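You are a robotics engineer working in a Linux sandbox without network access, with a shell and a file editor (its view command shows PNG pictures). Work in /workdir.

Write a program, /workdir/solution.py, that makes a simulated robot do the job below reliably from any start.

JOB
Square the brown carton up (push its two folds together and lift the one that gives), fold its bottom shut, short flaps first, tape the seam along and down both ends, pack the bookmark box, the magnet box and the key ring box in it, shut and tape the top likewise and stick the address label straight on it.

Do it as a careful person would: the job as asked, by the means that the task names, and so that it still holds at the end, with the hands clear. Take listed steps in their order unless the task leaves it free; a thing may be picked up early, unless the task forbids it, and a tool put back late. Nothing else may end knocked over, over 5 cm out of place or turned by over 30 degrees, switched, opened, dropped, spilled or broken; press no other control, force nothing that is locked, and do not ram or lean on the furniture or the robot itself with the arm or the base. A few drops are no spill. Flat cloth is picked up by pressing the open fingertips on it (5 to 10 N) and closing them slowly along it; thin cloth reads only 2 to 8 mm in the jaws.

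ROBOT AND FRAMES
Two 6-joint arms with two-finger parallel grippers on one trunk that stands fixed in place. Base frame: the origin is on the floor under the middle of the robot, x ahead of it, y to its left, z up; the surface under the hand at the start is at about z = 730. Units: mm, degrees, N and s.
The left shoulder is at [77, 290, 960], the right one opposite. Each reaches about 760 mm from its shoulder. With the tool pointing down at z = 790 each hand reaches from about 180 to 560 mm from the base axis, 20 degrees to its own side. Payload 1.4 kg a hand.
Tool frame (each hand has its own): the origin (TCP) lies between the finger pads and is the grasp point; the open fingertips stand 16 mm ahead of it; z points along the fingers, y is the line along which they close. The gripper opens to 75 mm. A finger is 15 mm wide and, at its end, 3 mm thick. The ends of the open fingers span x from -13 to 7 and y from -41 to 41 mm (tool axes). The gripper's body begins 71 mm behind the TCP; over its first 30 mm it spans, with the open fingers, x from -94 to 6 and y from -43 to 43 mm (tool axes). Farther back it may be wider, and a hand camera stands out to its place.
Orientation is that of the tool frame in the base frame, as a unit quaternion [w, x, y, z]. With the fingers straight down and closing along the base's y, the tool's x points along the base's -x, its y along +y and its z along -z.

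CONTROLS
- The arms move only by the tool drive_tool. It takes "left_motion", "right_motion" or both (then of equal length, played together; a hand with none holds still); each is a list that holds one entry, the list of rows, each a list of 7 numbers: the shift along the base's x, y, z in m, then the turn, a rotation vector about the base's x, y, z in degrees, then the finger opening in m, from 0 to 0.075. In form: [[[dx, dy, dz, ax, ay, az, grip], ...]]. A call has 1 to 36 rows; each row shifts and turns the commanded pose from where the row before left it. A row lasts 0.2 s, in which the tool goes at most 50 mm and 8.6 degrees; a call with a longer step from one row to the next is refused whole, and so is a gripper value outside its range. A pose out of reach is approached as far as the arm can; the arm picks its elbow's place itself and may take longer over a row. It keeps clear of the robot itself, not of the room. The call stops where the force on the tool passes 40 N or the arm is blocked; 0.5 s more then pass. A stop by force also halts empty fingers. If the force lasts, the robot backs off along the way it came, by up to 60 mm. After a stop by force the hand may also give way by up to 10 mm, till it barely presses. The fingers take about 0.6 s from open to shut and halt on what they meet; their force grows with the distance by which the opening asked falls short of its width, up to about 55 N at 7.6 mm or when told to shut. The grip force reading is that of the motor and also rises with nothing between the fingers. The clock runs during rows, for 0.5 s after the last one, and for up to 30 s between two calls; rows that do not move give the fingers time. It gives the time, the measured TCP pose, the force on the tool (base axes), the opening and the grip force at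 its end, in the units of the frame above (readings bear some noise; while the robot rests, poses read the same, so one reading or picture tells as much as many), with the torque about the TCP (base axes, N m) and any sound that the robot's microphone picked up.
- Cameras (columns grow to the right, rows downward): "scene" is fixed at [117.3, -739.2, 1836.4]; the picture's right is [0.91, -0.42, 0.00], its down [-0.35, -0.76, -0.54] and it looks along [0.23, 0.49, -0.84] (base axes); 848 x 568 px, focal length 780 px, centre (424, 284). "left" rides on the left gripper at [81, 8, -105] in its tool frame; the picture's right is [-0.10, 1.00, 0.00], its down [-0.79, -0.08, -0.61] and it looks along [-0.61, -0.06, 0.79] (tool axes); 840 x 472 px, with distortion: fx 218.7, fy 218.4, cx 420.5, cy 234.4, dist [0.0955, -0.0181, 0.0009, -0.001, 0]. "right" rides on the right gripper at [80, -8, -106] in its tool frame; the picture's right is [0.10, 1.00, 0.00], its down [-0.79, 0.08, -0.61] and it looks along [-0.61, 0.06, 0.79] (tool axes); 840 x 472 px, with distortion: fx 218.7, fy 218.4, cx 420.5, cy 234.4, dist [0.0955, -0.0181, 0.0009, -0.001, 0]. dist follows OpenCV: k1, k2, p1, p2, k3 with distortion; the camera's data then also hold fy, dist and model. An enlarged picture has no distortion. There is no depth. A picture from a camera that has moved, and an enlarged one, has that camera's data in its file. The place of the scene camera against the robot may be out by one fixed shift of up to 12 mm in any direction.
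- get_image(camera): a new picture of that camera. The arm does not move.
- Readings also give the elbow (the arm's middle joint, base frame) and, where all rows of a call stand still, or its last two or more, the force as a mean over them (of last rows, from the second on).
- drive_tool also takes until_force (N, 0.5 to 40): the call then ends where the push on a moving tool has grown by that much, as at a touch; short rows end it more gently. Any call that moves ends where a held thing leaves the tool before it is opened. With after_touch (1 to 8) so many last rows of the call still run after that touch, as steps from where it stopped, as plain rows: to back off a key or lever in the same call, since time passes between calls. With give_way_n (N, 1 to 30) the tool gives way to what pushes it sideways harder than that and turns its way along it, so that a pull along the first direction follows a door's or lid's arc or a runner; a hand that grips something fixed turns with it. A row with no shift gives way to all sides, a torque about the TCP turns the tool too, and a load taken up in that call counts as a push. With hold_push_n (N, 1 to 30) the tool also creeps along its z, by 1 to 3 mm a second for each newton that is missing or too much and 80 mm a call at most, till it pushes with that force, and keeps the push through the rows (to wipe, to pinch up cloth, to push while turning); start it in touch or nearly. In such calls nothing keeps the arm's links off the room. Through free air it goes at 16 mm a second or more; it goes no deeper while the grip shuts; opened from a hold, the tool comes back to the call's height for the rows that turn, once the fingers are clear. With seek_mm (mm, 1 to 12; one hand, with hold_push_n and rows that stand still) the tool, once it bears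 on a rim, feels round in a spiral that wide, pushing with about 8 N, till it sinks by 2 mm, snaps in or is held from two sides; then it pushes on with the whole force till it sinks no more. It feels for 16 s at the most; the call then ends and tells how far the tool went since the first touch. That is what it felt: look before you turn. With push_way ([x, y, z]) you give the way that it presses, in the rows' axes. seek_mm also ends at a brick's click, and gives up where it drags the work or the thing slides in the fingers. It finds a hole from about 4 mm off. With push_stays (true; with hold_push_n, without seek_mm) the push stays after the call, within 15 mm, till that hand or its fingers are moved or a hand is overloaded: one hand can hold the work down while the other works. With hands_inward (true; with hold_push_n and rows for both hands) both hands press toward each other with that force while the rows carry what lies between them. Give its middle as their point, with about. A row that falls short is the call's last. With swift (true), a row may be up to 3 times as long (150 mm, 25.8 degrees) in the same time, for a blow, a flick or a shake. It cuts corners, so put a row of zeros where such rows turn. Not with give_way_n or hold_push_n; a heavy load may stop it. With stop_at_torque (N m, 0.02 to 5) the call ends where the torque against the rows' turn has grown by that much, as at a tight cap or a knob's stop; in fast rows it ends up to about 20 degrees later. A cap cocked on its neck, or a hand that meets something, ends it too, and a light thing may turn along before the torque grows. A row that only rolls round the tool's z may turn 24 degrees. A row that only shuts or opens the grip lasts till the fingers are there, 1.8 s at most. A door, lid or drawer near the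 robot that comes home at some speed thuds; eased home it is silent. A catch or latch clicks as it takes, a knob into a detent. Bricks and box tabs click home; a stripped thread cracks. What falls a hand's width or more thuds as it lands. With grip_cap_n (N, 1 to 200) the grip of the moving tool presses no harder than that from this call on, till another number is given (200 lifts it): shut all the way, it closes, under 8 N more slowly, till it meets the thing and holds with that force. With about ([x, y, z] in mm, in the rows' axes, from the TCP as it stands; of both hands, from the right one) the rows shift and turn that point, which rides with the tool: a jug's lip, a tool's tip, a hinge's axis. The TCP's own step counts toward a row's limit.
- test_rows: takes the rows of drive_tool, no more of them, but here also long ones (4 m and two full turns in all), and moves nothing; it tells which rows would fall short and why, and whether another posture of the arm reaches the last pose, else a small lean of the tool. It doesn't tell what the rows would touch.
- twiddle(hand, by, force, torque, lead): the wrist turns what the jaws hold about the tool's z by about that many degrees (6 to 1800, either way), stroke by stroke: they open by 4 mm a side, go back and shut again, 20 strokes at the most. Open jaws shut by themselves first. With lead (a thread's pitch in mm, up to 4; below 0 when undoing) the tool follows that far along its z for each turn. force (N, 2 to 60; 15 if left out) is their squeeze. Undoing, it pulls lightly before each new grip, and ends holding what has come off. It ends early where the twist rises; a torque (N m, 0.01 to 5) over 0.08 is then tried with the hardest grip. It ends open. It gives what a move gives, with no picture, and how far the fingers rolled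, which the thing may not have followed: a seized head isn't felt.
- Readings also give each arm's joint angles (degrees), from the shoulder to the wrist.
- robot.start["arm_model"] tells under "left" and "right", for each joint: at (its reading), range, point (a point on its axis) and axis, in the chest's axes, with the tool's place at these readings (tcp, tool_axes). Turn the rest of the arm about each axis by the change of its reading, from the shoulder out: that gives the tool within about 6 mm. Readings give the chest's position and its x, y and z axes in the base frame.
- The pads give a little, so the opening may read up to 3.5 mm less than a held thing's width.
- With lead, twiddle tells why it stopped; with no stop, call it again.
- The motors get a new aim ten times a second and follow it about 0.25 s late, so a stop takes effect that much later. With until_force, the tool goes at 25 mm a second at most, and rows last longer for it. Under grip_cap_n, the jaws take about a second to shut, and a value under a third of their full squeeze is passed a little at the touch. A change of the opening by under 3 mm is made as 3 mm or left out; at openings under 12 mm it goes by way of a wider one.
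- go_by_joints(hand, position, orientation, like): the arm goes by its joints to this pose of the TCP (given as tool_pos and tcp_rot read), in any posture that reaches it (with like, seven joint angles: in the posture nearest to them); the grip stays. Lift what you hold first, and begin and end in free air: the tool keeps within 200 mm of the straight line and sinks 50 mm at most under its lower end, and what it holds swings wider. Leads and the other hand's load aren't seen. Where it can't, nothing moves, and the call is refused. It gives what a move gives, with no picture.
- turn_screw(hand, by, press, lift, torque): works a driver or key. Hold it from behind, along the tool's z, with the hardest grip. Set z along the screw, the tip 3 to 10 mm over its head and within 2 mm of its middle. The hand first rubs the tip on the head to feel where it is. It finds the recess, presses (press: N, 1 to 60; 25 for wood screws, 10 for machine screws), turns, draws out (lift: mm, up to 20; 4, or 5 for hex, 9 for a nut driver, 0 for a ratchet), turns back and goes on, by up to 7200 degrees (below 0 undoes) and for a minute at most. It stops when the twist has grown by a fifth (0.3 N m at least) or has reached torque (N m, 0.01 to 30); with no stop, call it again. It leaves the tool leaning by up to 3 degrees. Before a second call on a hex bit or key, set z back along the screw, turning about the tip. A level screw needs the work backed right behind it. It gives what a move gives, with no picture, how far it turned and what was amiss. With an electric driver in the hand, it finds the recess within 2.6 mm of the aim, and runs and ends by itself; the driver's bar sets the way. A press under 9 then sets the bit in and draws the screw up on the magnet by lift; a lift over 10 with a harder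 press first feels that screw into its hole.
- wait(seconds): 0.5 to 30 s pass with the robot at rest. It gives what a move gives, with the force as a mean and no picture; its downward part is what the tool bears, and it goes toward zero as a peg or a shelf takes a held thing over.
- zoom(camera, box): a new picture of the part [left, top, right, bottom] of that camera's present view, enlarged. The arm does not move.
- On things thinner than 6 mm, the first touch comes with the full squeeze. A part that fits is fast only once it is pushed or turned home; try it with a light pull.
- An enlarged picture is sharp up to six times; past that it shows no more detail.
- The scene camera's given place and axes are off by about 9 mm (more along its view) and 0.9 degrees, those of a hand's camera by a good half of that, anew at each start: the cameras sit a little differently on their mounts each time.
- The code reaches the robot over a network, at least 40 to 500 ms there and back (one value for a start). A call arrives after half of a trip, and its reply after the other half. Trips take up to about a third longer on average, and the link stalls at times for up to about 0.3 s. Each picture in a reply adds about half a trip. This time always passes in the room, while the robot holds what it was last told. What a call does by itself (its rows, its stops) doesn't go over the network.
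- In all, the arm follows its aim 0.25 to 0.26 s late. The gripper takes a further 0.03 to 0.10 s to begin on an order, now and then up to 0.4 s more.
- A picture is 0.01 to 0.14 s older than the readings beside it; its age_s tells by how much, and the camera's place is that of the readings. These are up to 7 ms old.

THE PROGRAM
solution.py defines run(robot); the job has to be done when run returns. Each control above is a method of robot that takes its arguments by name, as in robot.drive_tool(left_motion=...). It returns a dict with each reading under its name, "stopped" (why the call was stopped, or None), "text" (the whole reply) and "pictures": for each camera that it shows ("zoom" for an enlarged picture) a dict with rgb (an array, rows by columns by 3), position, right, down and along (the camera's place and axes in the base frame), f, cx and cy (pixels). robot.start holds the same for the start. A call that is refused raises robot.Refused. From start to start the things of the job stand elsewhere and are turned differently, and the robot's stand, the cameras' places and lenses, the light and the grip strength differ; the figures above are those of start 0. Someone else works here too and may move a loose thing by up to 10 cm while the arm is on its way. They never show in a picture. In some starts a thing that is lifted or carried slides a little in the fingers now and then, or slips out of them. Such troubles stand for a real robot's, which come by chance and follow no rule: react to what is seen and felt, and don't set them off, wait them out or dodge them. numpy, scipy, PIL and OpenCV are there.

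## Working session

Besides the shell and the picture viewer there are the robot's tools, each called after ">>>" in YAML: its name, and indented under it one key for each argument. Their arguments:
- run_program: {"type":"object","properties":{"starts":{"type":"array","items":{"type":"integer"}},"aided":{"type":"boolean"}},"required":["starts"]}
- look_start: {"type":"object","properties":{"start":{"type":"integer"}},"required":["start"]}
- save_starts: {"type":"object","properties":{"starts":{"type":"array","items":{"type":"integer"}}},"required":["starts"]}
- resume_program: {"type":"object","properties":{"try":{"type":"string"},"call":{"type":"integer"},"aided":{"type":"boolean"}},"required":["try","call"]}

Start 0 reads:
time_s: 0.0
left_tool_pos: [311.6, 124.8, 974.1]
left_tcp_rot: [0.004, 0.003, 1.0, -0.001]
left_contact_force: [0.4, 0.6, 0.2]
left_torque: [0.01, -0.01, 0.02]
left_finger_gap: 75.0
left_finger_force: 0.0
left_joint angles: [30.8, 15.3, 0.0, 88.5, 75.8, 90.2, 30.5]
left_elbow: [136.9, 254.0, 1215.1]
right_tool_pos: [369.9, -244.3, 945.7]
right_tcp_rot: [0.001, -0.003, 1.0, -0.003]
right_contact_force: [-0.3, -0.2, 0.6]
right_torque: [0.0, -0.04, 0.01]
right_finger_gap: 75.0
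right_finger_force: 0.0
right_joint angles: [9.1, 19.1, 0.0, 89.9, 70.9, 90.3, 8.9]
right_elbow: [165.0, -282.9, 1209.0]
chest position: [0.0, 0.1, 959.7]
chest axes: [[1.0, 0.0, 0.0], [0.0, 1.0, 0.0], [0.0, 0.0, 1.0]]
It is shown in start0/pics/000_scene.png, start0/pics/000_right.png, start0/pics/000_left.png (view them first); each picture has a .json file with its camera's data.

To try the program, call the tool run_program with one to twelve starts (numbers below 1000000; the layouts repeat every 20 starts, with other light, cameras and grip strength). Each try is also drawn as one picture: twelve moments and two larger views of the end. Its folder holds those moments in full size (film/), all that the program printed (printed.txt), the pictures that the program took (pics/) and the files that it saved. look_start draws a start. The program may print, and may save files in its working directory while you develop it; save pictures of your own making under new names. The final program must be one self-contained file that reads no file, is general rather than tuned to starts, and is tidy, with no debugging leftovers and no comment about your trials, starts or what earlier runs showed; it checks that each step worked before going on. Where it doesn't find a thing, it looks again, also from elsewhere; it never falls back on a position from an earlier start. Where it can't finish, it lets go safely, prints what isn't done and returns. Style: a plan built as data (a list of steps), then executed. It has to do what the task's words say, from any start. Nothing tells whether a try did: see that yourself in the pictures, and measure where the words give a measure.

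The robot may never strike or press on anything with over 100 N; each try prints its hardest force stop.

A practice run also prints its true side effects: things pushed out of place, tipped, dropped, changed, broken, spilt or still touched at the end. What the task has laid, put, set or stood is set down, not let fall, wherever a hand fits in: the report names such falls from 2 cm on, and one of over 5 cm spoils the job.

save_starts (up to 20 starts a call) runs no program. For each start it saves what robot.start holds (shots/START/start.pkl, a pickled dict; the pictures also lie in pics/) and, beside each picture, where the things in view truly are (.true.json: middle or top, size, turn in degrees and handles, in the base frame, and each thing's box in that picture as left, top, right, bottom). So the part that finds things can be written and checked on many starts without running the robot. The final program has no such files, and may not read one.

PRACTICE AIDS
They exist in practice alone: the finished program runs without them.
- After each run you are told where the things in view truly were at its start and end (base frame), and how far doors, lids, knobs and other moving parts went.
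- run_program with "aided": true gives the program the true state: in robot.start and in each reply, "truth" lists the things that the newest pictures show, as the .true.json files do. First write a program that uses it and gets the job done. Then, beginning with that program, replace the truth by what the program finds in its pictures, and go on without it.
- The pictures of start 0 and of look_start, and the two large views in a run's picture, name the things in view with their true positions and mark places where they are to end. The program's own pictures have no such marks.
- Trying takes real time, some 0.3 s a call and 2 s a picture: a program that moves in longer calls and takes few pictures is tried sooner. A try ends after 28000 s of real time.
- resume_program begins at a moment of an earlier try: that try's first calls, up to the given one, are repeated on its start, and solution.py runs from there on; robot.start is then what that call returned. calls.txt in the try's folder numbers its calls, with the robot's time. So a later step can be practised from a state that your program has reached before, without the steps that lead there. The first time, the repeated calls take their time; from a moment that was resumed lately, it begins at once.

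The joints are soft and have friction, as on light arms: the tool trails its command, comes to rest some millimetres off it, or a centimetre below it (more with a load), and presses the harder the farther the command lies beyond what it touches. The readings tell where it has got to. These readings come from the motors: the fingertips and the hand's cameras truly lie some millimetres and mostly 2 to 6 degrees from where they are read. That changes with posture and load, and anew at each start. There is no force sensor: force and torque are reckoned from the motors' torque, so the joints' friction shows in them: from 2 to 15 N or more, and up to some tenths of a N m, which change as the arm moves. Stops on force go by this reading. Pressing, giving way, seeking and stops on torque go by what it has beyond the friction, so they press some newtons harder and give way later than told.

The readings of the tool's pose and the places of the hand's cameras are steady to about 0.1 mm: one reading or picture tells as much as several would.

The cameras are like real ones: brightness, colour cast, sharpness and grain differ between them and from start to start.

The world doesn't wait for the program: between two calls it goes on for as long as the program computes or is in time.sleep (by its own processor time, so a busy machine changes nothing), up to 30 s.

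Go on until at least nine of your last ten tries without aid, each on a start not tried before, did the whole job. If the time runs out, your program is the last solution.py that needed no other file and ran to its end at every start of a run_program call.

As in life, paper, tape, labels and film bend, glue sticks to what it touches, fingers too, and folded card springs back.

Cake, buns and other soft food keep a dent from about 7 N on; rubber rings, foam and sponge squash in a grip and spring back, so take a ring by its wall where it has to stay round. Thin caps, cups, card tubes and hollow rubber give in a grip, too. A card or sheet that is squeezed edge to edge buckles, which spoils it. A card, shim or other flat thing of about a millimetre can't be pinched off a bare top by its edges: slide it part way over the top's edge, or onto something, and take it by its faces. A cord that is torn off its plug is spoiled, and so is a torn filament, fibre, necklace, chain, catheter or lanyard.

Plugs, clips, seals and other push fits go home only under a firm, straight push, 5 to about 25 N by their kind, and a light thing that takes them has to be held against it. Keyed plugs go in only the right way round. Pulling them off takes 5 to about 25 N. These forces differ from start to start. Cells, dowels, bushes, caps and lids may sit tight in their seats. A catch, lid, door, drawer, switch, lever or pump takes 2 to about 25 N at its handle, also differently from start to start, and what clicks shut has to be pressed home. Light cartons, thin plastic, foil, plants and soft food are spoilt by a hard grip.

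```bash
cd /workdir; ls -laR . | head -60; cat start0/pics/*.json; nproc; free -g; python3 -V
```

```text
.:
total 16
drwxr-xr-x  4 agent agent 4096 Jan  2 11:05 .
drwxr-xr-x 22 root  root  4096 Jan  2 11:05 ..
drwxr-xr-x  2 agent agent 4096 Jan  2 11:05 pics
drwxr-xr-x  3 agent agent 4096 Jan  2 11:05 start0

./pics:
total 8
drwxr-xr-x 2 agent agent 4096 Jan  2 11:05 .
drwxr-xr-x 4 agent agent 4096 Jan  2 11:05 ..

./start0:
total 12
drwxr-xr-x 3 agent agent 4096 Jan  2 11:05 .
drwxr-xr-x 4 agent agent 4096 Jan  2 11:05 ..
drwxr-xr-x 2 agent agent 4096 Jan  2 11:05 pics

./start0/pics:
total 1756
drwxr-xr-x 2 agent agent   4096 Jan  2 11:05 .
drwxr-xr-x 3 agent agent   4096 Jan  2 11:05 ..
-rw-r--r-- 1 agent agent    276 Jan  1  1970 000_left.json
-rw-r--r-- 1 agent agent 481677 Jan  1  1970 000_left.png
-rw-r--r-- 1 agent agent    276 Jan  1  1970 000_right.json
-rw-r--r-- 1 agent agent 474501 Jan  1  1970 000_right.png
-rw-r--r-- 1 agent agent    196 Jan  1  1970 000_scene.json
-rw-r--r-- 1 agent agent 816121 Jan  1  1970 000_scene.png
{"position": [229.6, 133.4, 1078.6], "right": [0.1021, 0.9947, -0.0015], "down": [0.7822, -0.0794, 0.6179], "along": [0.6146, -0.0643, -0.7862], "f": 218.7, "cx": 420.5, "cy": 234.4, "fy": 218.4, "dist": [0.0955, -0.0181, 0.0009, -0.001, 0], "model": "radial", "age_s": 0.034}{"position": [291.2, -251.5, 1051.6], "right": [-0.1023, 0.9948, -0.0065], "down": [0.7856, 0.0848, 0.6129], "along": [0.6102, 0.0577, -0.7901], "f": 218.7, "cx": 420.5, "cy": 234.4, "fy": 218.4, "dist": [0.0955, -0.0181, 0.0009, -0.001, 0], "model": "radial", "age_s": 0.044}{"position": [117.3, -739.2, 1836.4], "right": [0.9068, -0.4217, 0.0], "down": [-0.3547, -0.7628, -0.5407], "along": [0.228, 0.4903, -0.8412], "f": 780.3, "cx": 424.0, "cy": 284.0, "age_s": 0.095}2
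               total        used        free      shared  buff/cache   available
Mem:               3           0           3           0           0           3
Swap:              0           0           0
Python 3.13.15
```

View /workdir/start0/pics/000_scene.png

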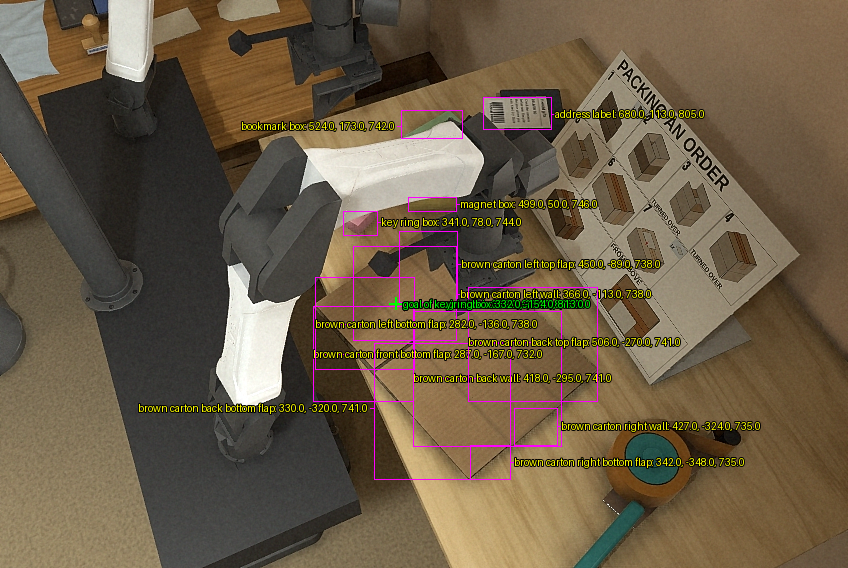

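View /workdir/start0/pics/000_right.png

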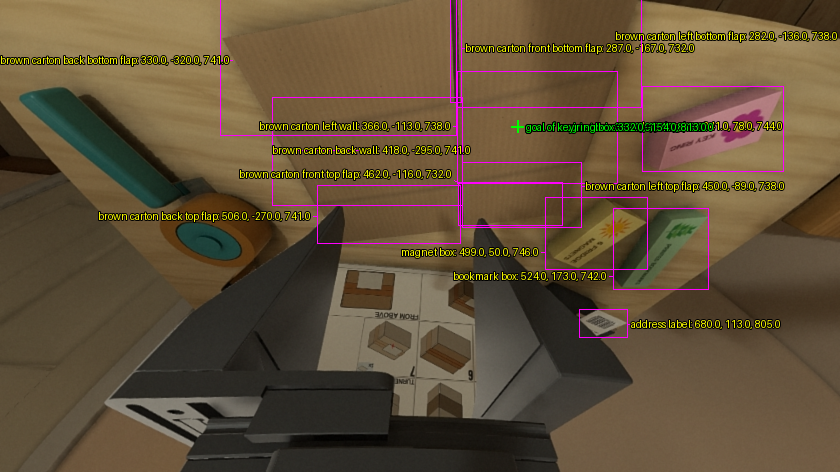

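View /workdir/start0/pics/000_left.png

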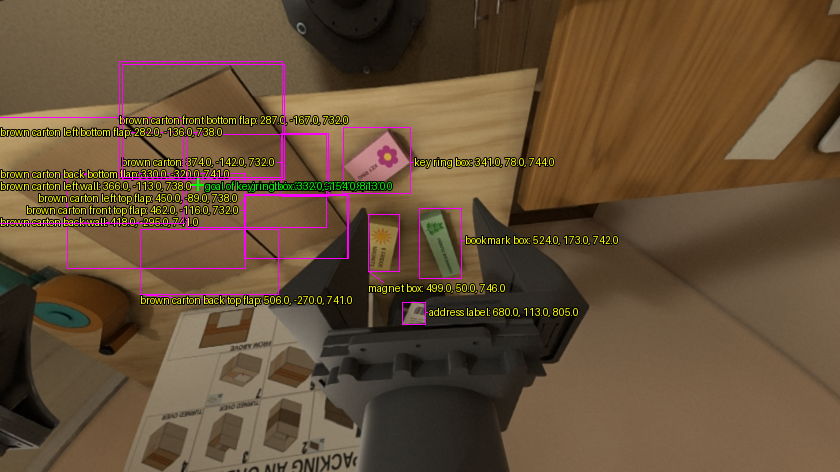

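>>> save_starts:
  starts: [0,1,2,3,4,5,6,7,8,9,10,11,12,13,14,15,16,17,18,19]

```text
shots/0: start.pkl, pics/000_scene.true.json, pics/000_right.true.json, pics/000_left.true.json
shots/1: start.pkl, pics/000_scene.true.json, pics/000_right.true.json, pics/000_left.true.json
shots/2: start.pkl, pics/000_scene.true.json, pics/000_right.true.json, pics/000_left.true.json
shots/3: start.pkl, pics/000_scene.true.json, pics/000_right.true.json, pics/000_left.true.json
shots/4: start.pkl, pics/000_scene.true.json, pics/000_right.true.json, pics/000_left.true.json
shots/5: start.pkl, pics/000_scene.true.json, pics/000_right.true.json, pics/000_left.true.json
shots/6: start.pkl, pics/000_scene.true.json, pics/000_right.true.json, pics/000_left.true.json
shots/7: start.pkl, pics/000_scene.true.json, pics/000_right.true.json, pics/000_left.true.json
shots/8: start.pkl, pics/000_scene.true.json, pics/000_right.true.json, pics/000_left.true.json
shots/9: start.pkl, pics/000_scene.true.json, pics/000_right.true.json, pics/000_left.true.json
shots/10: start.pkl, pics/000_scene.true.json, pics/000_right.true.json, pics/000_left.true.json
shots/11: start.pkl, pics/000_scene.true.json, pics/000_right.true.json, pics/000_left.true.json
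shots/12: start.pkl, pics/000_scene.true.json, pics/000_right.true.json, pics/000_left.true.json
shots/13: start.pkl, pics/000_scene.true.json, pics/000_right.true.json, pics/000_left.true.json
shots/14: start.pkl, pics/000_scene.true.json, pics/000_right.true.json, pics/000_left.true.json
shots/15: start.pkl, pics/000_scene.true.json, pics/000_right.true.json, pics/000_left.true.json
shots/16: start.pkl, pics/000_scene.true.json, pics/000_right.true.json, pics/000_left.true.json
shots/17: start.pkl, pics/000_scene.true.json, pics/000_right.true.json, pics/000_left.true.json
shots/18: start.pkl, pics/000_scene.true.json, pics/000_right.true.json, pics/000_left.true.json
shots/19: start.pkl, pics/000_scene.true.json, pics/000_right.true.json, pics/000_left.true.json
```

```bash
cd /workdir; ls -R shots/0; cat shots/0/pics/000_scene.true.json; echo; python3 -c "
import pickle
s=pickle.load(open('shots/0/start.pkl','rb'))
for k,v in s.items():
    if k=='pictures':
        for c,p in v.items(): print(c,{a:(b if a!='rgb' else b.shape) for a,b in p.items()})
    else: print(k,':',v)
"; pip list 2>/dev/null
```

```text
shots/0:
pics
start.pkl

shots/0/pics:
000_left.json
000_left.png
000_left.true.json
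000_right.json
000_right.png
000_right.true.json
000_scene.json
000_scene.png
000_scene.true.json
{"time_s": 0.0, "things": [{"name": "brown carton", "centre": [374.0, -142.0, 732.0], "size": [220.0, 101.0, 4.0], "yaw": -74.0, "tilt": 0, "foot_top_z": [730.0, 733.0]}, {"name": "bookmark box", "centre": [524.0, 173.0, 742.0], "size": [160.0, 42.0, 24.0], "yaw": 14.0, "tilt": 0, "foot_top_z": [730.0, 754.0], "box": [401, 110, 462, 138]}, {"name": "brown carton inside", "top": [332.0, -154.0, 813.0], "size": [208.0, 148.0], "yaw": -74.0}, {"name": "magnet box", "centre": [499.0, 50.0, 746.0], "size": [110.0, 55.0, 32.0], "yaw": -18.0, "tilt": 0, "foot_top_z": [730.0, 762.0], "box": [408, 197, 456, 211]}, {"name": "key ring box", "centre": [341.0, 78.0, 744.0], "size": [85.0, 52.0, 28.0], "yaw": -61.0, "tilt": 0, "foot_top_z": [730.0, 758.0], "box": [343, 211, 377, 235]}, {"name": "address label", "centre": [680.0, 113.0, 805.0], "size": [76.0, 114.0, 0.0], "yaw": -113.0, "tilt": 0, "foot_top_z": [804.0, 806.0], "box": [483, 97, 551, 129]}, {"name": "brown carton back wall", "centre": [418.0, -295.0, 741.0], "moves": "turns", "axis": [-0.96, -0.27, 0.0], "pivot": [448.0, -401.0, 739.0], "now": 178.0, "shut_open": [90.0, 0.0], "box": [413, 311, 561, 446]}, {"name": "brown carton back bottom flap", "centre": [330.0, -320.0, 741.0], "handles": [[309.0, -363.0, 741.0]], "moves": "turns", "axis": [0.27, -0.96, 0.0], "pivot": [370.0, -309.0, 741.0], "now": 0.0, "shut_open": [90.0, 0.0], "box": [374, 343, 510, 479]}, {"name": "brown carton right wall", "centre": [427.0, -324.0, 735.0], "moves": "turns", "axis": [-0.96, -0.27, 0.0], "pivot": [405.0, -247.0, 733.0], "now": 2.0, "shut_open": [90.0, 0.0], "box": [514, 408, 557, 445]}, {"name": "brown carton right bottom flap", "centre":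 [342.0, -348.0, 735.0], "handles": [[304.0, -332.0, 734.0]], "moves": "turns", "axis": [-0.27, 0.96, -0.03], "pivot": [382.0, -337.0, 735.0], "now": -0.0, "shut_open": [90.0, 0.0], "box": [470, 445, 510, 479]}, {"name": "brown carton front bottom flap", "centre": [287.0, -167.0, 732.0], "handles": [[246.0, -141.0, 732.0]], "moves": "turns", "axis": [-0.27, 0.96, 0.0], "pivot": [326.0, -155.0, 732.0], "now": 0.0, "shut_open": [90.0, 0.0], "box": [313, 306, 413, 401]}, {"name": "brown carton left wall", "centre": [366.0, -113.0, 738.0], "moves": "turns", "axis": [-0.96, -0.27, 0.0], "pivot": [388.0, -189.0, 739.0], "now": 2.0, "shut_open": [90.0, 0.0], "box": [353, 246, 456, 340]}, {"name": "brown carton back top flap", "centre": [506.0, -270.0, 741.0], "handles": [[537.0, -261.0, 741.0]], "moves": "turns", "axis": [-0.27, 0.96, 0.0], "pivot": [467.0, -281.0, 741.0], "now": 0.0, "shut_open": [90.0, 0.0], "box": [468, 287, 597, 401]}, {"name": "brown carton left bottom flap", "centre": [282.0, -136.0, 738.0], "handles": [[258.0, -170.0, 739.0]], "moves": "turns", "axis": [0.27, -0.96, 0.03], "pivot": [321.0, -125.0, 738.0], "now": 0.0, "shut_open": [90.0, 0.0], "box": [315, 277, 414, 369]}, {"name": "brown carton front top flap", "centre": [462.0, -116.0, 732.0], "handles": [[493.0, -108.0, 732.0]], "moves": "turns", "axis": [0.27, -0.96, 0.0], "pivot": [423.0, -128.0, 732.0], "now": 0.0, "shut_open": [90.0, 0.0]}, {"name": "brown carton left top flap", "centre": [450.0, -89.0, 738.0], "handles": [[481.0, -80.0, 738.0]], "moves": "turns", "axis": [-0.27, 0.96, -0.03], "pivot": [411.0, -100.0, 738.0], "now": 0.0, "shut_open": [90.0, 0.0], "box": [399, 231, 457, 302]}]}
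stopped : None
text : time_s: 0.0
left_tool_pos: [311.6, 124.8, 974.1]
left_tcp_rot: [0.004, 0.003, 1.0, -0.001]
left_contact_force: [0.4, 0.6, 0.2]
left_torque: [0.01, -0.01, 0.02]
left_finger_gap: 75.0
left_finger_force: 0.0
left_joint angles: [30.8, 15.3, 0.0, 88.5, 75.8, 90.2, 30.5]
left_elbow: [136.9, 254.0, 1215.1]
right_tool_pos: [369.9, -244.3, 945.7]
right_tcp_rot: [0.001, -0.003, 1.0, -0.003]
right_contact_force: [-0.3, -0.2, 0.6]
right_torque: [0.0, -0.04, 0.01]
right_finger_gap: 75.0
right_finger_force: 0.0
right_joint angles: [9.1, 19.1, 0.0, 89.9, 70.9, 90.3, 8.9]
right_elbow: [165.0, -282.9, 1209.0]
chest position: [0.0, 0.1, 959.7]
chest axes: [[1.0, 0.0, 0.0], [0.0, 1.0, 0.0], [0.0, 0.0, 1.0]]
time_s : 0.0
left_tool_pos : [311.6, 124.8, 974.1]
left_tcp_rot : [0.004, 0.003, 1.0, -0.001]
left_contact_force : [0.4, 0.6, 0.2]
left_torque : [0.01, -0.01, 0.02]
left_finger_gap : 75.0
left_finger_force : 0.0
left_joint angles : [30.8, 15.3, 0.0, 88.5, 75.8, 90.2, 30.5]
left_elbow : [136.9, 254.0, 1215.1]
right_tool_pos : [369.9, -244.3, 945.7]
right_tcp_rot : [0.001, -0.003, 1.0, -0.003]
right_contact_force : [-0.3, -0.2, 0.6]
right_torque : [0.0, -0.04, 0.01]
right_finger_gap : 75.0
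right_finger_force : 0.0
right_joint angles : [9.1, 19.1, 0.0, 89.9, 70.9, 90.3, 8.9]
right_elbow : [165.0, -282.9, 1209.0]
chest position : [0.0, 0.1, 959.7]
chest axes : [[1.0, 0.0, 0.0], [0.0, 1.0, 0.0], [0.0, 0.0, 1.0]]
scene {'position': array([ 117.3, -739.2, 1836.4]), 'right': array([ 0.9068, -0.4217,  0.    ]), 'down': array([-0.3547, -0.7628, -0.5407]), 'along': array([ 0.228 ,  0.4903, -0.8412]), 'f': 780.3, 'cx': 424.0, 'cy': 284.0, 'age_s': 0.095, 'rgb': (568, 848, 3)}
right {'position': array([ 291.2, -251.5, 1051.6]), 'right': array([-0.1023,  0.9948, -0.0065]), 'down': array([0.7856, 0.0848, 0.6129]), 'along': array([ 0.6102,  0.0577, -0.7901]), 'f': 218.7, 'cx': 420.5, 'cy': 234.4, 'fy': 218.4, 'dist': array([ 0.0955, -0.0181,  0.0009, -0.001 ,  0.    ]), 'model': 'radial', 'age_s': 0.044, 'rgb': (472, 840, 3)}
left {'position': array([ 229.6,  133.4, 1078.6]), 'right': array([ 0.1021,  0.9947, -0.0015]), 'down': array([ 0.7822, -0.0794,  0.6179]), 'along': array([ 0.6146, -0.0643, -0.7862]), 'f': 218.7, 'cx': 420.5, 'cy': 234.4, 'fy': 218.4, 'dist': array([ 0.0955, -0.0181,  0.0009, -0.001 ,  0.    ]), 'model': 'radial', 'age_s': 0.034, 'rgb': (472, 840, 3)}
arm_model : {'left': {'at': [30.8, 15.26, 0.0, 88.48, 75.82, 90.18, 30.51], 'range': [[-148.0, 173.0], [-88.0, 118.0], [0.0, 0.0], [2.0, 175.0], [-88.0, 88.0], [2.0, 178.0], [-118.0, 118.0]], 'point': [[60.0, 300.0, -40.9], [77.2, 289.7, 0.0], [77.2, 289.7, 0.0], [136.9, 254.2, 254.7], [353.5, 125.0, 254.8], [388.0, 104.5, 181.1], [354.3, 124.7, 145.5]], 'axis': [[0.0, 0.0, -1.0], [0.512, 0.859, 0.0], [0.0, 0.0, 0.0], [0.512, 0.859, 0.0], [0.512, 0.859, 0.0], [0.859, -0.512, 0.0076], [-0.0081, 0.0012, 1.0]], 'slides': [False, False, False, False, False, False, False], 'tcp': [311.4, 124.8, 14.1], 'tool_axes':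 [[-1.0, 0.005, -0.0081], [0.005, 1.0, -0.0012], [0.0081, -0.0012, -1.0]]}, 'right': {'at': [9.13, 19.13, 0.0, 89.89, 70.87, 90.32, 8.87], 'range': [[-148.0, 173.0], [-88.0, 118.0], [0.0, 0.0], [2.0, 175.0], [-88.0, 88.0], [2.0, 178.0], [-118.0, 118.0]], 'point': [[60.0, -300.0, -40.9], [79.7, -296.8, 0.0], [79.7, -296.8, 0.0], [165.2, -283.1, 249.4], [413.2, -243.2, 226.3], [452.3, -236.9, 152.3], [413.4, -243.4, 117.0]], 'axis': [[0.0, 0.0, 1.0], [-0.1587, 0.9873, 0.0], [0.0, 0.0, 0.0], [-0.1587, 0.9873, 0.0], [-0.1587, 0.9873, 0.0], [-0.9873, -0.1587, -0.0017], [0.0026, -0.0053, -1.0]], 'slides': [False, False, False, False, False, False, False], 'tcp': [369.7, -244.3, -14.2], 'tool_axes': [[-1.0, -0.0046, -0.0025], [-0.0046, 1.0, -0.0053], [0.0026, -0.0053, -1.0]]}}
```

View /workdir/shots/0/pics/000_scene.png

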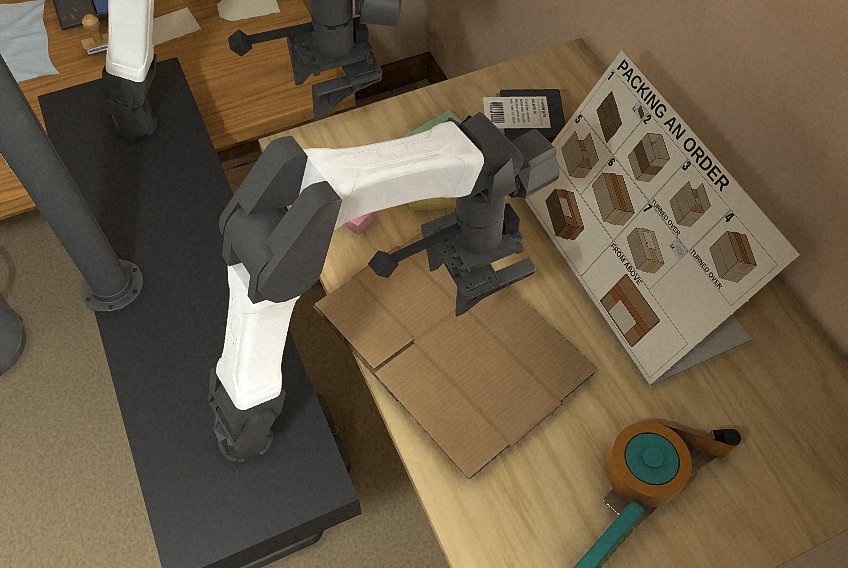

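```bash
cd /workdir; mkdir -p w; python3 -c "
from PIL import Image
for k in range(0,20,4):
    im=Image.new('RGB',(848*2,568*2))
    for i in range(4):
        im.paste(Image.open(f'shots/{k+i}/pics/000_scene.png'),((i%2)*848,(i//2)*568))
    im.save(f'w/m{k}.png')
import json
for s in range(20):
    d={}
    for c in ['scene','left','right']:
        for t in json.load(open(f'shots/{s}/pics/000_{c}.true.json'))['things']:
            d[t['name']]=t
    print(s)
    for n,t in d.items():
        if 'wall' in n or 'flap' in n: continue
        print('   ',n,{k:v for k,v in t.items() if k not in('name','box')})
"
```

```text
0
    brown carton {'centre': [374.0, -142.0, 732.0], 'size': [220.0, 101.0, 4.0], 'yaw': -74.0, 'tilt': 0, 'foot_top_z': [730.0, 733.0]}
    bookmark box {'centre': [524.0, 173.0, 742.0], 'size': [160.0, 42.0, 24.0], 'yaw': 14.0, 'tilt': 0, 'foot_top_z': [730.0, 754.0]}
    brown carton inside {'top': [332.0, -154.0, 813.0], 'size': [208.0, 148.0], 'yaw': -74.0}
    magnet box {'centre': [499.0, 50.0, 746.0], 'size': [110.0, 55.0, 32.0], 'yaw': -18.0, 'tilt': 0, 'foot_top_z': [730.0, 762.0]}
    key ring box {'centre': [341.0, 78.0, 744.0], 'size': [85.0, 52.0, 28.0], 'yaw': -61.0, 'tilt': 0, 'foot_top_z': [730.0, 758.0]}
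    address label {'centre': [680.0, 113.0, 805.0], 'size': [76.0, 114.0, 0.0], 'yaw': -113.0, 'tilt': 0, 'foot_top_z': [804.0, 806.0]}
1
    brown carton {'centre': [322.0, -190.0, 732.0], 'size': [220.0, 101.0, 4.0], 'yaw': -129.0, 'tilt': 0, 'foot_top_z': [730.0, 733.0]}
    bookmark box {'centre': [321.0, 203.0, 742.0], 'size': [160.0, 42.0, 24.0], 'yaw': 0.0, 'tilt': 0, 'foot_top_z': [730.0, 754.0]}
    brown carton inside {'top': [287.0, -162.0, 813.0], 'size': [208.0, 148.0], 'yaw': -129.0}
    magnet box {'centre': [349.0, 119.0, 746.0], 'size': [110.0, 55.0, 32.0], 'yaw': -173.0, 'tilt': 0, 'foot_top_z': [730.0, 762.0]}
    key ring box {'centre': [222.0, 60.0, 744.0], 'size': [85.0, 52.0, 28.0], 'yaw': 163.0, 'tilt': 0, 'foot_top_z': [730.0, 758.0]}
    address label {'centre': [515.0, 87.0, 805.0], 'size': [76.0, 114.0, 0.0], 'yaw': -108.0, 'tilt': 0, 'foot_top_z': [804.0, 806.0]}
2
    brown carton {'centre': [471.0, -127.0, 732.0], 'size': [220.0, 101.0, 4.0], 'yaw': -101.0, 'tilt': 0, 'foot_top_z': [730.0, 733.0]}
    bookmark box {'centre': [405.0, 201.0, 742.0], 'size': [160.0, 42.0, 24.0], 'yaw': -27.0, 'tilt': 0, 'foot_top_z': [730.0, 754.0]}
    brown carton inside {'top': [427.0, -119.0, 813.0], 'size': [208.0, 148.0], 'yaw': -101.0}
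    magnet box {'centre': [498.0, 89.0, 746.0], 'size': [110.0, 55.0, 32.0], 'yaw': 7.0, 'tilt': 0, 'foot_top_z': [730.0, 762.0]}
    key ring box {'centre': [310.0, 8.0, 744.0], 'size': [85.0, 52.0, 28.0], 'yaw': -177.0, 'tilt': 0, 'foot_top_z': [730.0, 758.0]}
    address label {'centre': [671.0, 44.0, 805.0], 'size': [76.0, 114.0, 0.0], 'yaw': -61.0, 'tilt': 0, 'foot_top_z': [804.0, 806.0]}
    chipboard gift tag {'centre': [170.0, 590.0, 761.0], 'size': [120.0, 76.0, 2.0], 'yaw': 6.0, 'tilt': 0, 'foot_top_z': [760.0, 762.0]}
    kitchen scale tare button {'centre': [365.0, 674.0, 779.0], 'handles': [[365.0, 674.0, 781.0]], 'moves': 'slides', 'axis': [0.0, 0.0, -1.0], 'now': -0.0, 'shut_open': [0.0, 2.0]}
    kitchen scale {'centre': [310.0, 760.0, 769.0], 'size': [170.0, 220.0, 18.0], 'yaw': 0.0, 'tilt': 0, 'foot_top_z': [760.0, 778.0]}
3
    brown carton {'centre': [402.0, -186.0, 732.0], 'size': [220.0, 101.0, 4.0], 'yaw': -97.0, 'tilt': 0, 'foot_top_z': [730.0, 733.0]}
    bookmark box {'centre': [434.0, 128.0, 742.0], 'size': [160.0, 42.0, 24.0], 'yaw': 64.0, 'tilt': 0, 'foot_top_z': [730.0, 754.0]}
    brown carton inside {'top': [358.0, -180.0, 813.0], 'size': [208.0, 148.0], 'yaw': -97.0}
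    magnet box {'centre': [391.0, -8.0, 746.0], 'size': [110.0, 55.0, 32.0], 'yaw': 178.0, 'tilt': 0, 'foot_top_z': [730.0, 762.0]}
    key ring box {'centre': [268.0, 52.0, 744.0], 'size': [85.0, 52.0, 28.0], 'yaw': 111.0, 'tilt': 0, 'foot_top_z': [730.0, 758.0]}
    address label {'centre': [547.0, 83.0, 805.0], 'size': [76.0, 114.0, 0.0], 'yaw': -87.0, 'tilt': 0, 'foot_top_z': [804.0, 806.0]}
4
    brown carton {'centre': [379.0, -208.0, 732.0], 'size': [220.0, 101.0, 4.0], 'yaw': -102.0, 'tilt': 0, 'foot_top_z': [730.0, 733.0]}
    bookmark box {'centre': [258.0, 106.0, 742.0], 'size': [160.0, 42.0, 24.0], 'yaw': -116.0, 'tilt': 0, 'foot_top_z': [730.0, 754.0]}
    brown carton inside {'top': [336.0, -199.0, 813.0], 'size': [208.0, 148.0], 'yaw': -102.0}
    magnet box {'centre': [443.0, 44.0, 746.0], 'size': [110.0, 55.0, 32.0], 'yaw': 67.0, 'tilt': 0, 'foot_top_z': [730.0, 762.0]}
    key ring box {'centre': [224.0, -41.0, 744.0], 'size': [85.0, 52.0, 28.0], 'yaw': 67.0, 'tilt': 0, 'foot_top_z': [730.0, 758.0]}
    address label {'centre': [553.0, 64.0, 805.0], 'size': [76.0, 114.0, 0.0], 'yaw': -77.0, 'tilt': 0, 'foot_top_z': [804.0, 806.0]}
    chipboard gift tag {'centre': [240.0, 540.0, 761.0], 'size': [120.0, 76.0, 2.0], 'yaw': -7.0, 'tilt': 0, 'foot_top_z': [760.0, 762.0]}
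    kitchen scale tare button {'centre': [265.0, 624.0, 779.0], 'handles': [[265.0, 624.0, 781.0]], 'moves': 'slides', 'axis': [0.0, 0.0, -1.0], 'now': -0.0, 'shut_open': [0.0, 2.0]}
5
    brown carton {'centre': [334.0, -268.0, 732.0], 'size': [220.0, 101.0, 4.0], 'yaw': -97.0, 'tilt': 0, 'foot_top_z': [730.0, 733.0]}
    bookmark box {'centre': [234.0, -16.0, 742.0], 'size': [160.0, 42.0, 24.0], 'yaw': 101.0, 'tilt': 0, 'foot_top_z': [730.0, 754.0]}
    brown carton inside {'top': [290.0, -263.0, 813.0], 'size': [208.0, 148.0], 'yaw': -97.0}
    magnet box {'centre': [324.0, -22.0, 746.0], 'size': [110.0, 55.0, 32.0], 'yaw': 102.0, 'tilt': 0, 'foot_top_z': [730.0, 762.0]}
    key ring box {'centre': [281.0, 121.0, 744.0], 'size': [85.0, 52.0, 28.0], 'yaw': 172.0, 'tilt': 0, 'foot_top_z': [730.0, 758.0]}
    address label {'centre': [431.0, 93.0, 805.0], 'size': [76.0, 114.0, 0.0], 'yaw': -87.0, 'tilt': 0, 'foot_top_z': [804.0, 806.0]}
6
    brown carton {'centre': [291.0, -191.0, 732.0], 'size': [220.0, 101.0, 4.0], 'yaw': -95.0, 'tilt': 0, 'foot_top_z': [730.0, 733.0]}
    bookmark box {'centre': [311.0, 157.0, 742.0], 'size': [160.0, 42.0, 24.0], 'yaw': -92.0, 'tilt': 0, 'foot_top_z': [730.0, 754.0]}
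    brown carton inside {'top': [246.0, -187.0, 813.0], 'size': [208.0, 148.0], 'yaw': -95.0}
    magnet box {'centre': [414.0, 61.0, 746.0], 'size': [110.0, 55.0, 32.0], 'yaw': -60.0, 'tilt': 0, 'foot_top_z': [730.0, 762.0]}
    key ring box {'centre': [244.0, 4.0, 744.0], 'size': [85.0, 52.0, 28.0], 'yaw': 1.0, 'tilt': 0, 'foot_top_z': [730.0, 758.0]}
    address label {'centre': [529.0, 66.0, 805.0], 'size': [76.0, 114.0, 0.0], 'yaw': -96.0, 'tilt': 0, 'foot_top_z': [804.0, 806.0]}
    chipboard gift tag {'centre': [240.0, 590.0, 761.0], 'size': [120.0, 76.0, 2.0], 'yaw': -7.0, 'tilt': 0, 'foot_top_z': [760.0, 762.0]}
    kitchen scale {'centre': [210.0, 760.0, 769.0], 'size': [170.0, 220.0, 18.0], 'yaw': 0.0, 'tilt': 0, 'foot_top_z': [760.0, 778.0]}
7
    brown carton {'centre': [443.0, -89.0, 732.0], 'size': [220.0, 101.0, 4.0], 'yaw': -87.0, 'tilt': 0, 'foot_top_z': [730.0, 733.0]}
    bookmark box {'centre': [459.0, 279.0, 742.0], 'size': [160.0, 42.0, 24.0], 'yaw': 51.0, 'tilt': 0, 'foot_top_z': [730.0, 754.0]}
    brown carton inside {'top': [399.0, -92.0, 813.0], 'size': [208.0, 148.0], 'yaw': -87.0}
    magnet box {'centre': [523.0, 127.0, 746.0], 'size': [110.0, 55.0, 32.0], 'yaw': 24.0, 'tilt': 0, 'foot_top_z': [730.0, 762.0]}
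    key ring box {'centre': [373.0, 126.0, 744.0], 'size': [85.0, 52.0, 28.0], 'yaw': -145.0, 'tilt': 0, 'foot_top_z': [730.0, 758.0]}
    address label {'centre': [695.0, 114.0, 805.0], 'size': [76.0, 114.0, 0.0], 'yaw': -94.0, 'tilt': 0, 'foot_top_z': [804.0, 806.0]}
    chipboard gift tag {'centre': [170.0, 690.0, 761.0], 'size': [120.0, 76.0, 2.0], 'yaw': 6.0, 'tilt': 0, 'foot_top_z': [760.0, 762.0]}
8
    brown carton {'centre': [359.0, -54.0, 732.0], 'size': [220.0, 101.0, 4.0], 'yaw': -81.0, 'tilt': 0, 'foot_top_z': [730.0, 733.0]}
    bookmark box {'centre': [457.0, 276.0, 742.0], 'size': [160.0, 42.0, 24.0], 'yaw': -32.0, 'tilt': 0, 'foot_top_z': [730.0, 754.0]}
    brown carton inside {'top': [315.0, -61.0, 813.0], 'size': [208.0, 148.0], 'yaw': -81.0}
    magnet box {'centre': [500.0, 117.0, 746.0], 'size': [110.0, 55.0, 32.0], 'yaw': -4.0, 'tilt': 0, 'foot_top_z': [730.0, 762.0]}
    key ring box {'centre': [356.0, 132.0, 744.0], 'size': [85.0, 52.0, 28.0], 'yaw': -47.0, 'tilt': 0, 'foot_top_z': [730.0, 758.0]}
    address label {'centre': [650.0, 192.0, 805.0], 'size': [76.0, 114.0, 0.0], 'yaw': -114.0, 'tilt': 0, 'foot_top_z': [804.0, 806.0]}
9
    bookmark box {'centre': [338.0, 107.0, 742.0], 'size': [160.0, 42.0, 24.0], 'yaw': -168.0, 'tilt': 0, 'foot_top_z': [730.0, 754.0]}
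    brown carton inside {'top': [355.0, -217.0, 813.0], 'size': [208.0, 148.0], 'yaw': -83.0}
    magnet box {'centre': [382.0, -41.0, 746.0], 'size': [110.0, 55.0, 32.0], 'yaw': 1.0, 'tilt': 0, 'foot_top_z': [730.0, 762.0]}
    key ring box {'centre': [235.0, -62.0, 744.0], 'size': [85.0, 52.0, 28.0], 'yaw': 22.0, 'tilt': 0, 'foot_top_z': [730.0, 758.0]}
    address label {'centre': [558.0, 3.0, 805.0], 'size': [76.0, 114.0, 0.0], 'yaw': -88.0, 'tilt': 0, 'foot_top_z': [804.0, 806.0]}
    chipboard gift tag {'centre': [240.0, 540.0, 761.0], 'size': [120.0, 76.0, 2.0], 'yaw': -7.0, 'tilt': 0, 'foot_top_z': [760.0, 762.0]}
    kitchen scale tare button {'centre': [265.0, 624.0, 779.0], 'handles': [[265.0, 624.0, 781.0]], 'moves': 'slides', 'axis': [0.0, 0.0, -1.0], 'now': -0.0, 'shut_open': [0.0, 2.0]}
10
    brown carton {'centre': [400.0, -120.0, 732.0], 'size': [220.0, 101.0, 4.0], 'yaw': -90.0, 'tilt': 0, 'foot_top_z': [730.0, 733.0]}
    bookmark box {'centre': [436.0, 136.0, 742.0], 'size': [160.0, 42.0, 24.0], 'yaw': 145.0, 'tilt': 0, 'foot_top_z': [730.0, 754.0]}
    brown carton inside {'top': [355.0, -120.0, 813.0], 'size': [208.0, 148.0], 'yaw': -90.0}
    magnet box {'centre': [589.0, -16.0, 746.0], 'size': [110.0, 55.0, 32.0], 'yaw': -102.0, 'tilt': 0, 'foot_top_z': [730.0, 762.0]}
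    key ring box {'centre': [295.0, 158.0, 744.0], 'size': [85.0, 52.0, 28.0], 'yaw': -82.0, 'tilt': 0, 'foot_top_z': [730.0, 758.0]}
    address label {'centre': [575.0, 120.0, 805.0], 'size': [76.0, 114.0, 0.0], 'yaw': -90.0, 'tilt': 0, 'foot_top_z': [804.0, 806.0]}
    chipboard gift tag {'centre': [120.0, 640.0, 761.0], 'size': [120.0, 76.0, 2.0], 'yaw': 6.0, 'tilt': 0, 'foot_top_z': [760.0, 762.0]}
11
    brown carton {'centre': [500.0, -170.0, 732.0], 'size': [220.0, 101.0, 4.0], 'yaw': -90.0, 'tilt': 0, 'foot_top_z': [730.0, 733.0]}
    bookmark box {'centre': [482.0, 166.0, 742.0], 'size': [160.0, 42.0, 24.0], 'yaw': 4.0, 'tilt': 0, 'foot_top_z': [730.0, 754.0]}
    brown carton inside {'top': [455.0, -170.0, 813.0], 'size': [208.0, 148.0], 'yaw': -90.0}
    magnet box {'centre': [557.0, 7.0, 746.0], 'size': [110.0, 55.0, 32.0], 'yaw': -1.0, 'tilt': 0, 'foot_top_z': [730.0, 762.0]}
    key ring box {'centre': [346.0, 85.0, 744.0], 'size': [85.0, 52.0, 28.0], 'yaw': 92.0, 'tilt': 0, 'foot_top_z': [730.0, 758.0]}
    address label {'centre': [675.0, 70.0, 805.0], 'size': [76.0, 114.0, 0.0], 'yaw': -90.0, 'tilt': 0, 'foot_top_z': [804.0, 806.0]}
    chipboard gift tag {'centre': [390.0, 590.0, 761.0], 'size': [120.0, 76.0, 2.0], 'yaw': -7.0, 'tilt': 0, 'foot_top_z': [760.0, 762.0]}
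    kitchen scale tare button {'centre': [415.0, 674.0, 779.0], 'handles': [[415.0, 674.0, 781.0]], 'moves': 'slides', 'axis': [0.0, 0.0, -1.0], 'now': -0.0, 'shut_open': [0.0, 2.0]}
12
    brown carton {'centre': [460.0, -220.0, 732.0], 'size': [220.0, 101.0, 4.0], 'yaw': -90.0, 'tilt': 0, 'foot_top_z': [730.0, 733.0]}
    bookmark box {'centre': [357.0, 6.0, 742.0], 'size': [160.0, 42.0, 24.0], 'yaw': -96.0, 'tilt': 0, 'foot_top_z': [730.0, 754.0]}
    brown carton inside {'top': [415.0, -220.0, 813.0], 'size': [208.0, 148.0], 'yaw': -90.0}
    magnet box {'centre': [558.0, -1.0, 746.0], 'size': [110.0, 55.0, 32.0], 'yaw': 129.0, 'tilt': 0, 'foot_top_z': [730.0, 762.0]}
    key ring box {'centre': [564.0, 141.0, 744.0], 'size': [85.0, 52.0, 28.0], 'yaw': -3.0, 'tilt': 0, 'foot_top_z': [730.0, 758.0]}
    address label {'centre': [708.0, 17.0, 805.0], 'size': [76.0, 114.0, 0.0], 'yaw': -120.0, 'tilt': 0, 'foot_top_z': [804.0, 806.0]}
    chipboard gift tag {'centre': [390.0, 540.0, 761.0], 'size': [120.0, 76.0, 2.0], 'yaw': -7.0, 'tilt': 0, 'foot_top_z': [760.0, 762.0]}
13
    brown carton {'centre': [468.0, -160.0, 732.0], 'size': [220.0, 101.0, 4.0], 'yaw': -92.0, 'tilt': 0, 'foot_top_z': [730.0, 733.0]}
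    bookmark box {'centre': [372.0, 143.0, 742.0], 'size': [160.0, 42.0, 24.0], 'yaw': 117.0, 'tilt': 0, 'foot_top_z': [730.0, 754.0]}
    brown carton inside {'top': [423.0, -159.0, 813.0], 'size': [208.0, 148.0], 'yaw': -92.0}
    magnet box {'centre': [497.0, 58.0, 746.0], 'size': [110.0, 55.0, 32.0], 'yaw': -57.0, 'tilt': 0, 'foot_top_z': [730.0, 762.0]}
    key ring box {'centre': [341.0, -5.0, 744.0], 'size': [85.0, 52.0, 28.0], 'yaw': -145.0, 'tilt': 0, 'foot_top_z': [730.0, 758.0]}
    address label {'centre': [607.0, 124.0, 805.0], 'size': [76.0, 114.0, 0.0], 'yaw': -86.0, 'tilt': 0, 'foot_top_z': [804.0, 806.0]}
    chipboard gift tag {'centre': [340.0, 590.0, 761.0], 'size': [120.0, 76.0, 2.0], 'yaw': -7.0, 'tilt': 0, 'foot_top_z': [760.0, 762.0]}
    kitchen scale tare button {'centre': [365.0, 674.0, 779.0], 'handles': [[365.0, 674.0, 781.0]], 'moves': 'slides', 'axis': [0.0, 0.0, -1.0], 'now': -0.0, 'shut_open': [0.0, 2.0]}
14
    brown carton {'centre': [450.0, -220.0, 732.0], 'size': [220.0, 101.0, 4.0], 'yaw': -90.0, 'tilt': 0, 'foot_top_z': [730.0, 733.0]}
    bookmark box {'centre': [366.0, 138.0, 742.0], 'size': [160.0, 42.0, 24.0], 'yaw': 136.0, 'tilt': 0, 'foot_top_z': [730.0, 754.0]}
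    brown carton inside {'top': [405.0, -220.0, 813.0], 'size': [208.0, 148.0], 'yaw': -90.0}
    magnet box {'centre': [519.0, -5.0, 746.0], 'size': [110.0, 55.0, 32.0], 'yaw': -35.0, 'tilt': 0, 'foot_top_z': [730.0, 762.0]}
    key ring box {'centre': [350.0, -25.0, 744.0], 'size': [85.0, 52.0, 28.0], 'yaw': -6.0, 'tilt': 0, 'foot_top_z': [730.0, 758.0]}
    address label {'centre': [625.0, 20.0, 805.0], 'size': [76.0, 114.0, 0.0], 'yaw': -90.0, 'tilt': 0, 'foot_top_z': [804.0, 806.0]}
    chipboard gift tag {'centre': [340.0, 540.0, 761.0], 'size': [120.0, 76.0, 2.0], 'yaw': -7.0, 'tilt': 0, 'foot_top_z': [760.0, 762.0]}
    kitchen scale tare button {'centre': [365.0, 624.0, 779.0], 'handles': [[365.0, 624.0, 781.0]], 'moves': 'slides', 'axis': [0.0, 0.0, -1.0], 'now': -0.0, 'shut_open': [0.0, 2.0]}
15
    brown carton {'centre': [500.0, -220.0, 732.0], 'size': [220.0, 101.0, 4.0], 'yaw': -90.0, 'tilt': 0, 'foot_top_z': [730.0, 733.0]}
    bookmark box {'centre': [479.0, 127.0, 742.0], 'size': [160.0, 42.0, 24.0], 'yaw': 170.0, 'tilt': 0, 'foot_top_z': [730.0, 754.0]}
    brown carton inside {'top': [455.0, -220.0, 813.0], 'size': [208.0, 148.0], 'yaw': -90.0}
    magnet box {'centre': [533.0, -39.0, 746.0], 'size': [110.0, 55.0, 32.0], 'yaw': -101.0, 'tilt': 0, 'foot_top_z': [730.0, 762.0]}
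    key ring box {'centre': [432.0, 20.0, 744.0], 'size': [85.0, 52.0, 28.0], 'yaw': 178.0, 'tilt': 0, 'foot_top_z': [730.0, 758.0]}
    address label {'centre': [675.0, 20.0, 805.0], 'size': [76.0, 114.0, 0.0], 'yaw': -90.0, 'tilt': 0, 'foot_top_z': [804.0, 806.0]}
    chipboard gift tag {'centre': [220.0, 540.0, 761.0], 'size': [120.0, 76.0, 2.0], 'yaw': 6.0, 'tilt': 0, 'foot_top_z': [760.0, 762.0]}
    kitchen scale tare button {'centre': [415.0, 624.0, 779.0], 'handles': [[415.0, 624.0, 781.0]], 'moves': 'slides', 'axis': [0.0, 0.0, -1.0], 'now': -0.0, 'shut_open': [0.0, 2.0]}
    kitchen scale {'centre': [360.0, 710.0, 769.0], 'size': [170.0, 220.0, 18.0], 'yaw': 0.0, 'tilt': 0, 'foot_top_z': [760.0, 778.0]}
16
    bookmark box {'centre': [480.0, 97.0, 742.0], 'size': [160.0, 42.0, 24.0], 'yaw': 80.0, 'tilt': 0, 'foot_top_z': [730.0, 754.0]}
    brown carton inside {'top': [337.0, -253.0, 813.0], 'size': [208.0, 148.0], 'yaw': -85.0}
    magnet box {'centre': [557.0, -94.0, 746.0], 'size': [110.0, 55.0, 32.0], 'yaw': -72.0, 'tilt': 0, 'foot_top_z': [730.0, 762.0]}
    key ring box {'centre': [381.0, -82.0, 744.0], 'size': [85.0, 52.0, 28.0], 'yaw': -164.0, 'tilt': 0, 'foot_top_z': [730.0, 758.0]}
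    address label {'centre': [592.0, 67.0, 805.0], 'size': [76.0, 114.0, 0.0], 'yaw': -69.0, 'tilt': 0, 'foot_top_z': [804.0, 806.0]}
    chipboard gift tag {'centre': [290.0, 540.0, 761.0], 'size': [120.0, 76.0, 2.0], 'yaw': -7.0, 'tilt': 0, 'foot_top_z': [760.0, 762.0]}
    kitchen scale tare button {'centre': [315.0, 624.0, 779.0], 'handles': [[315.0, 624.0, 781.0]], 'moves': 'slides', 'axis': [0.0, 0.0, -1.0], 'now': -0.0, 'shut_open': [0.0, 2.0]}
17
    brown carton {'centre': [469.0, -199.0, 732.0], 'size': [220.0, 101.0, 4.0], 'yaw': -77.0, 'tilt': 0, 'foot_top_z': [730.0, 733.0]}
    bookmark box {'centre': [562.0, 94.0, 742.0], 'size': [160.0, 42.0, 24.0], 'yaw': 78.0, 'tilt': 0, 'foot_top_z': [730.0, 754.0]}
    brown carton inside {'top': [426.0, -209.0, 813.0], 'size': [208.0, 148.0], 'yaw': -77.0}
    magnet box {'centre': [446.0, 3.0, 746.0], 'size': [110.0, 55.0, 32.0], 'yaw': -178.0, 'tilt': 0, 'foot_top_z': [730.0, 762.0]}
    key ring box {'centre': [364.0, 123.0, 744.0], 'size': [85.0, 52.0, 28.0], 'yaw': 138.0, 'tilt': 0, 'foot_top_z': [730.0, 758.0]}
    address label {'centre': [676.0, 40.0, 805.0], 'size': [76.0, 114.0, 0.0], 'yaw': -53.0, 'tilt': 0, 'foot_top_z': [804.0, 806.0]}
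18
    brown carton {'centre': [329.0, -267.0, 732.0], 'size': [220.0, 101.0, 4.0], 'yaw': -84.0, 'tilt': 0, 'foot_top_z': [730.0, 733.0]}
    bookmark box {'centre': [264.0, 142.0, 742.0], 'size': [160.0, 42.0, 24.0], 'yaw': -30.0, 'tilt': 0, 'foot_top_z': [730.0, 754.0]}
    brown carton inside {'top': [285.0, -271.0, 813.0], 'size': [208.0, 148.0], 'yaw': -84.0}
    magnet box {'centre': [403.0, -23.0, 746.0], 'size': [110.0, 55.0, 32.0], 'yaw': 31.0, 'tilt': 0, 'foot_top_z': [730.0, 762.0]}
    key ring box {'centre': [253.0, -82.0, 744.0], 'size': [85.0, 52.0, 28.0], 'yaw': 53.0, 'tilt': 0, 'foot_top_z': [730.0, 758.0]}
    address label {'centre': [554.0, -7.0, 805.0], 'size': [76.0, 114.0, 0.0], 'yaw': -65.0, 'tilt': 0, 'foot_top_z': [804.0, 806.0]}
    teal tape gun {'centre': [368.0, -621.0, 759.0], 'size': [307.0, 125.0, 58.0], 'yaw': 2.0, 'tilt': 0, 'foot_top_z': [730.0, 788.0], 'handles': [[275.0, -641.0, 759.0]]}
    leaflet {'centre': [651.0, -356.0, 863.0], 'size': [420.0, 193.0, 265.0], 'yaw': -93.0, 'tilt': 0, 'foot_top_z': [730.0, 995.0]}
19
    bookmark box {'centre': [525.0, 237.0, 742.0], 'size': [160.0, 42.0, 24.0], 'yaw': -41.0, 'tilt': 0, 'foot_top_z': [730.0, 754.0]}
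    brown carton inside {'top': [489.0, -94.0, 813.0], 'size': [208.0, 148.0], 'yaw': -119.0}
    magnet box {'centre': [525.0, 88.0, 746.0], 'size': [110.0, 55.0, 32.0], 'yaw': -44.0, 'tilt': 0, 'foot_top_z': [730.0, 762.0]}
    key ring box {'centre': [384.0, 143.0, 744.0], 'size': [85.0, 52.0, 28.0], 'yaw': 32.0, 'tilt': 0, 'foot_top_z': [730.0, 758.0]}
    address label {'centre': [690.0, 153.0, 805.0], 'size': [76.0, 114.0, 0.0], 'yaw': -67.0, 'tilt': 0, 'foot_top_z': [804.0, 806.0]}
```

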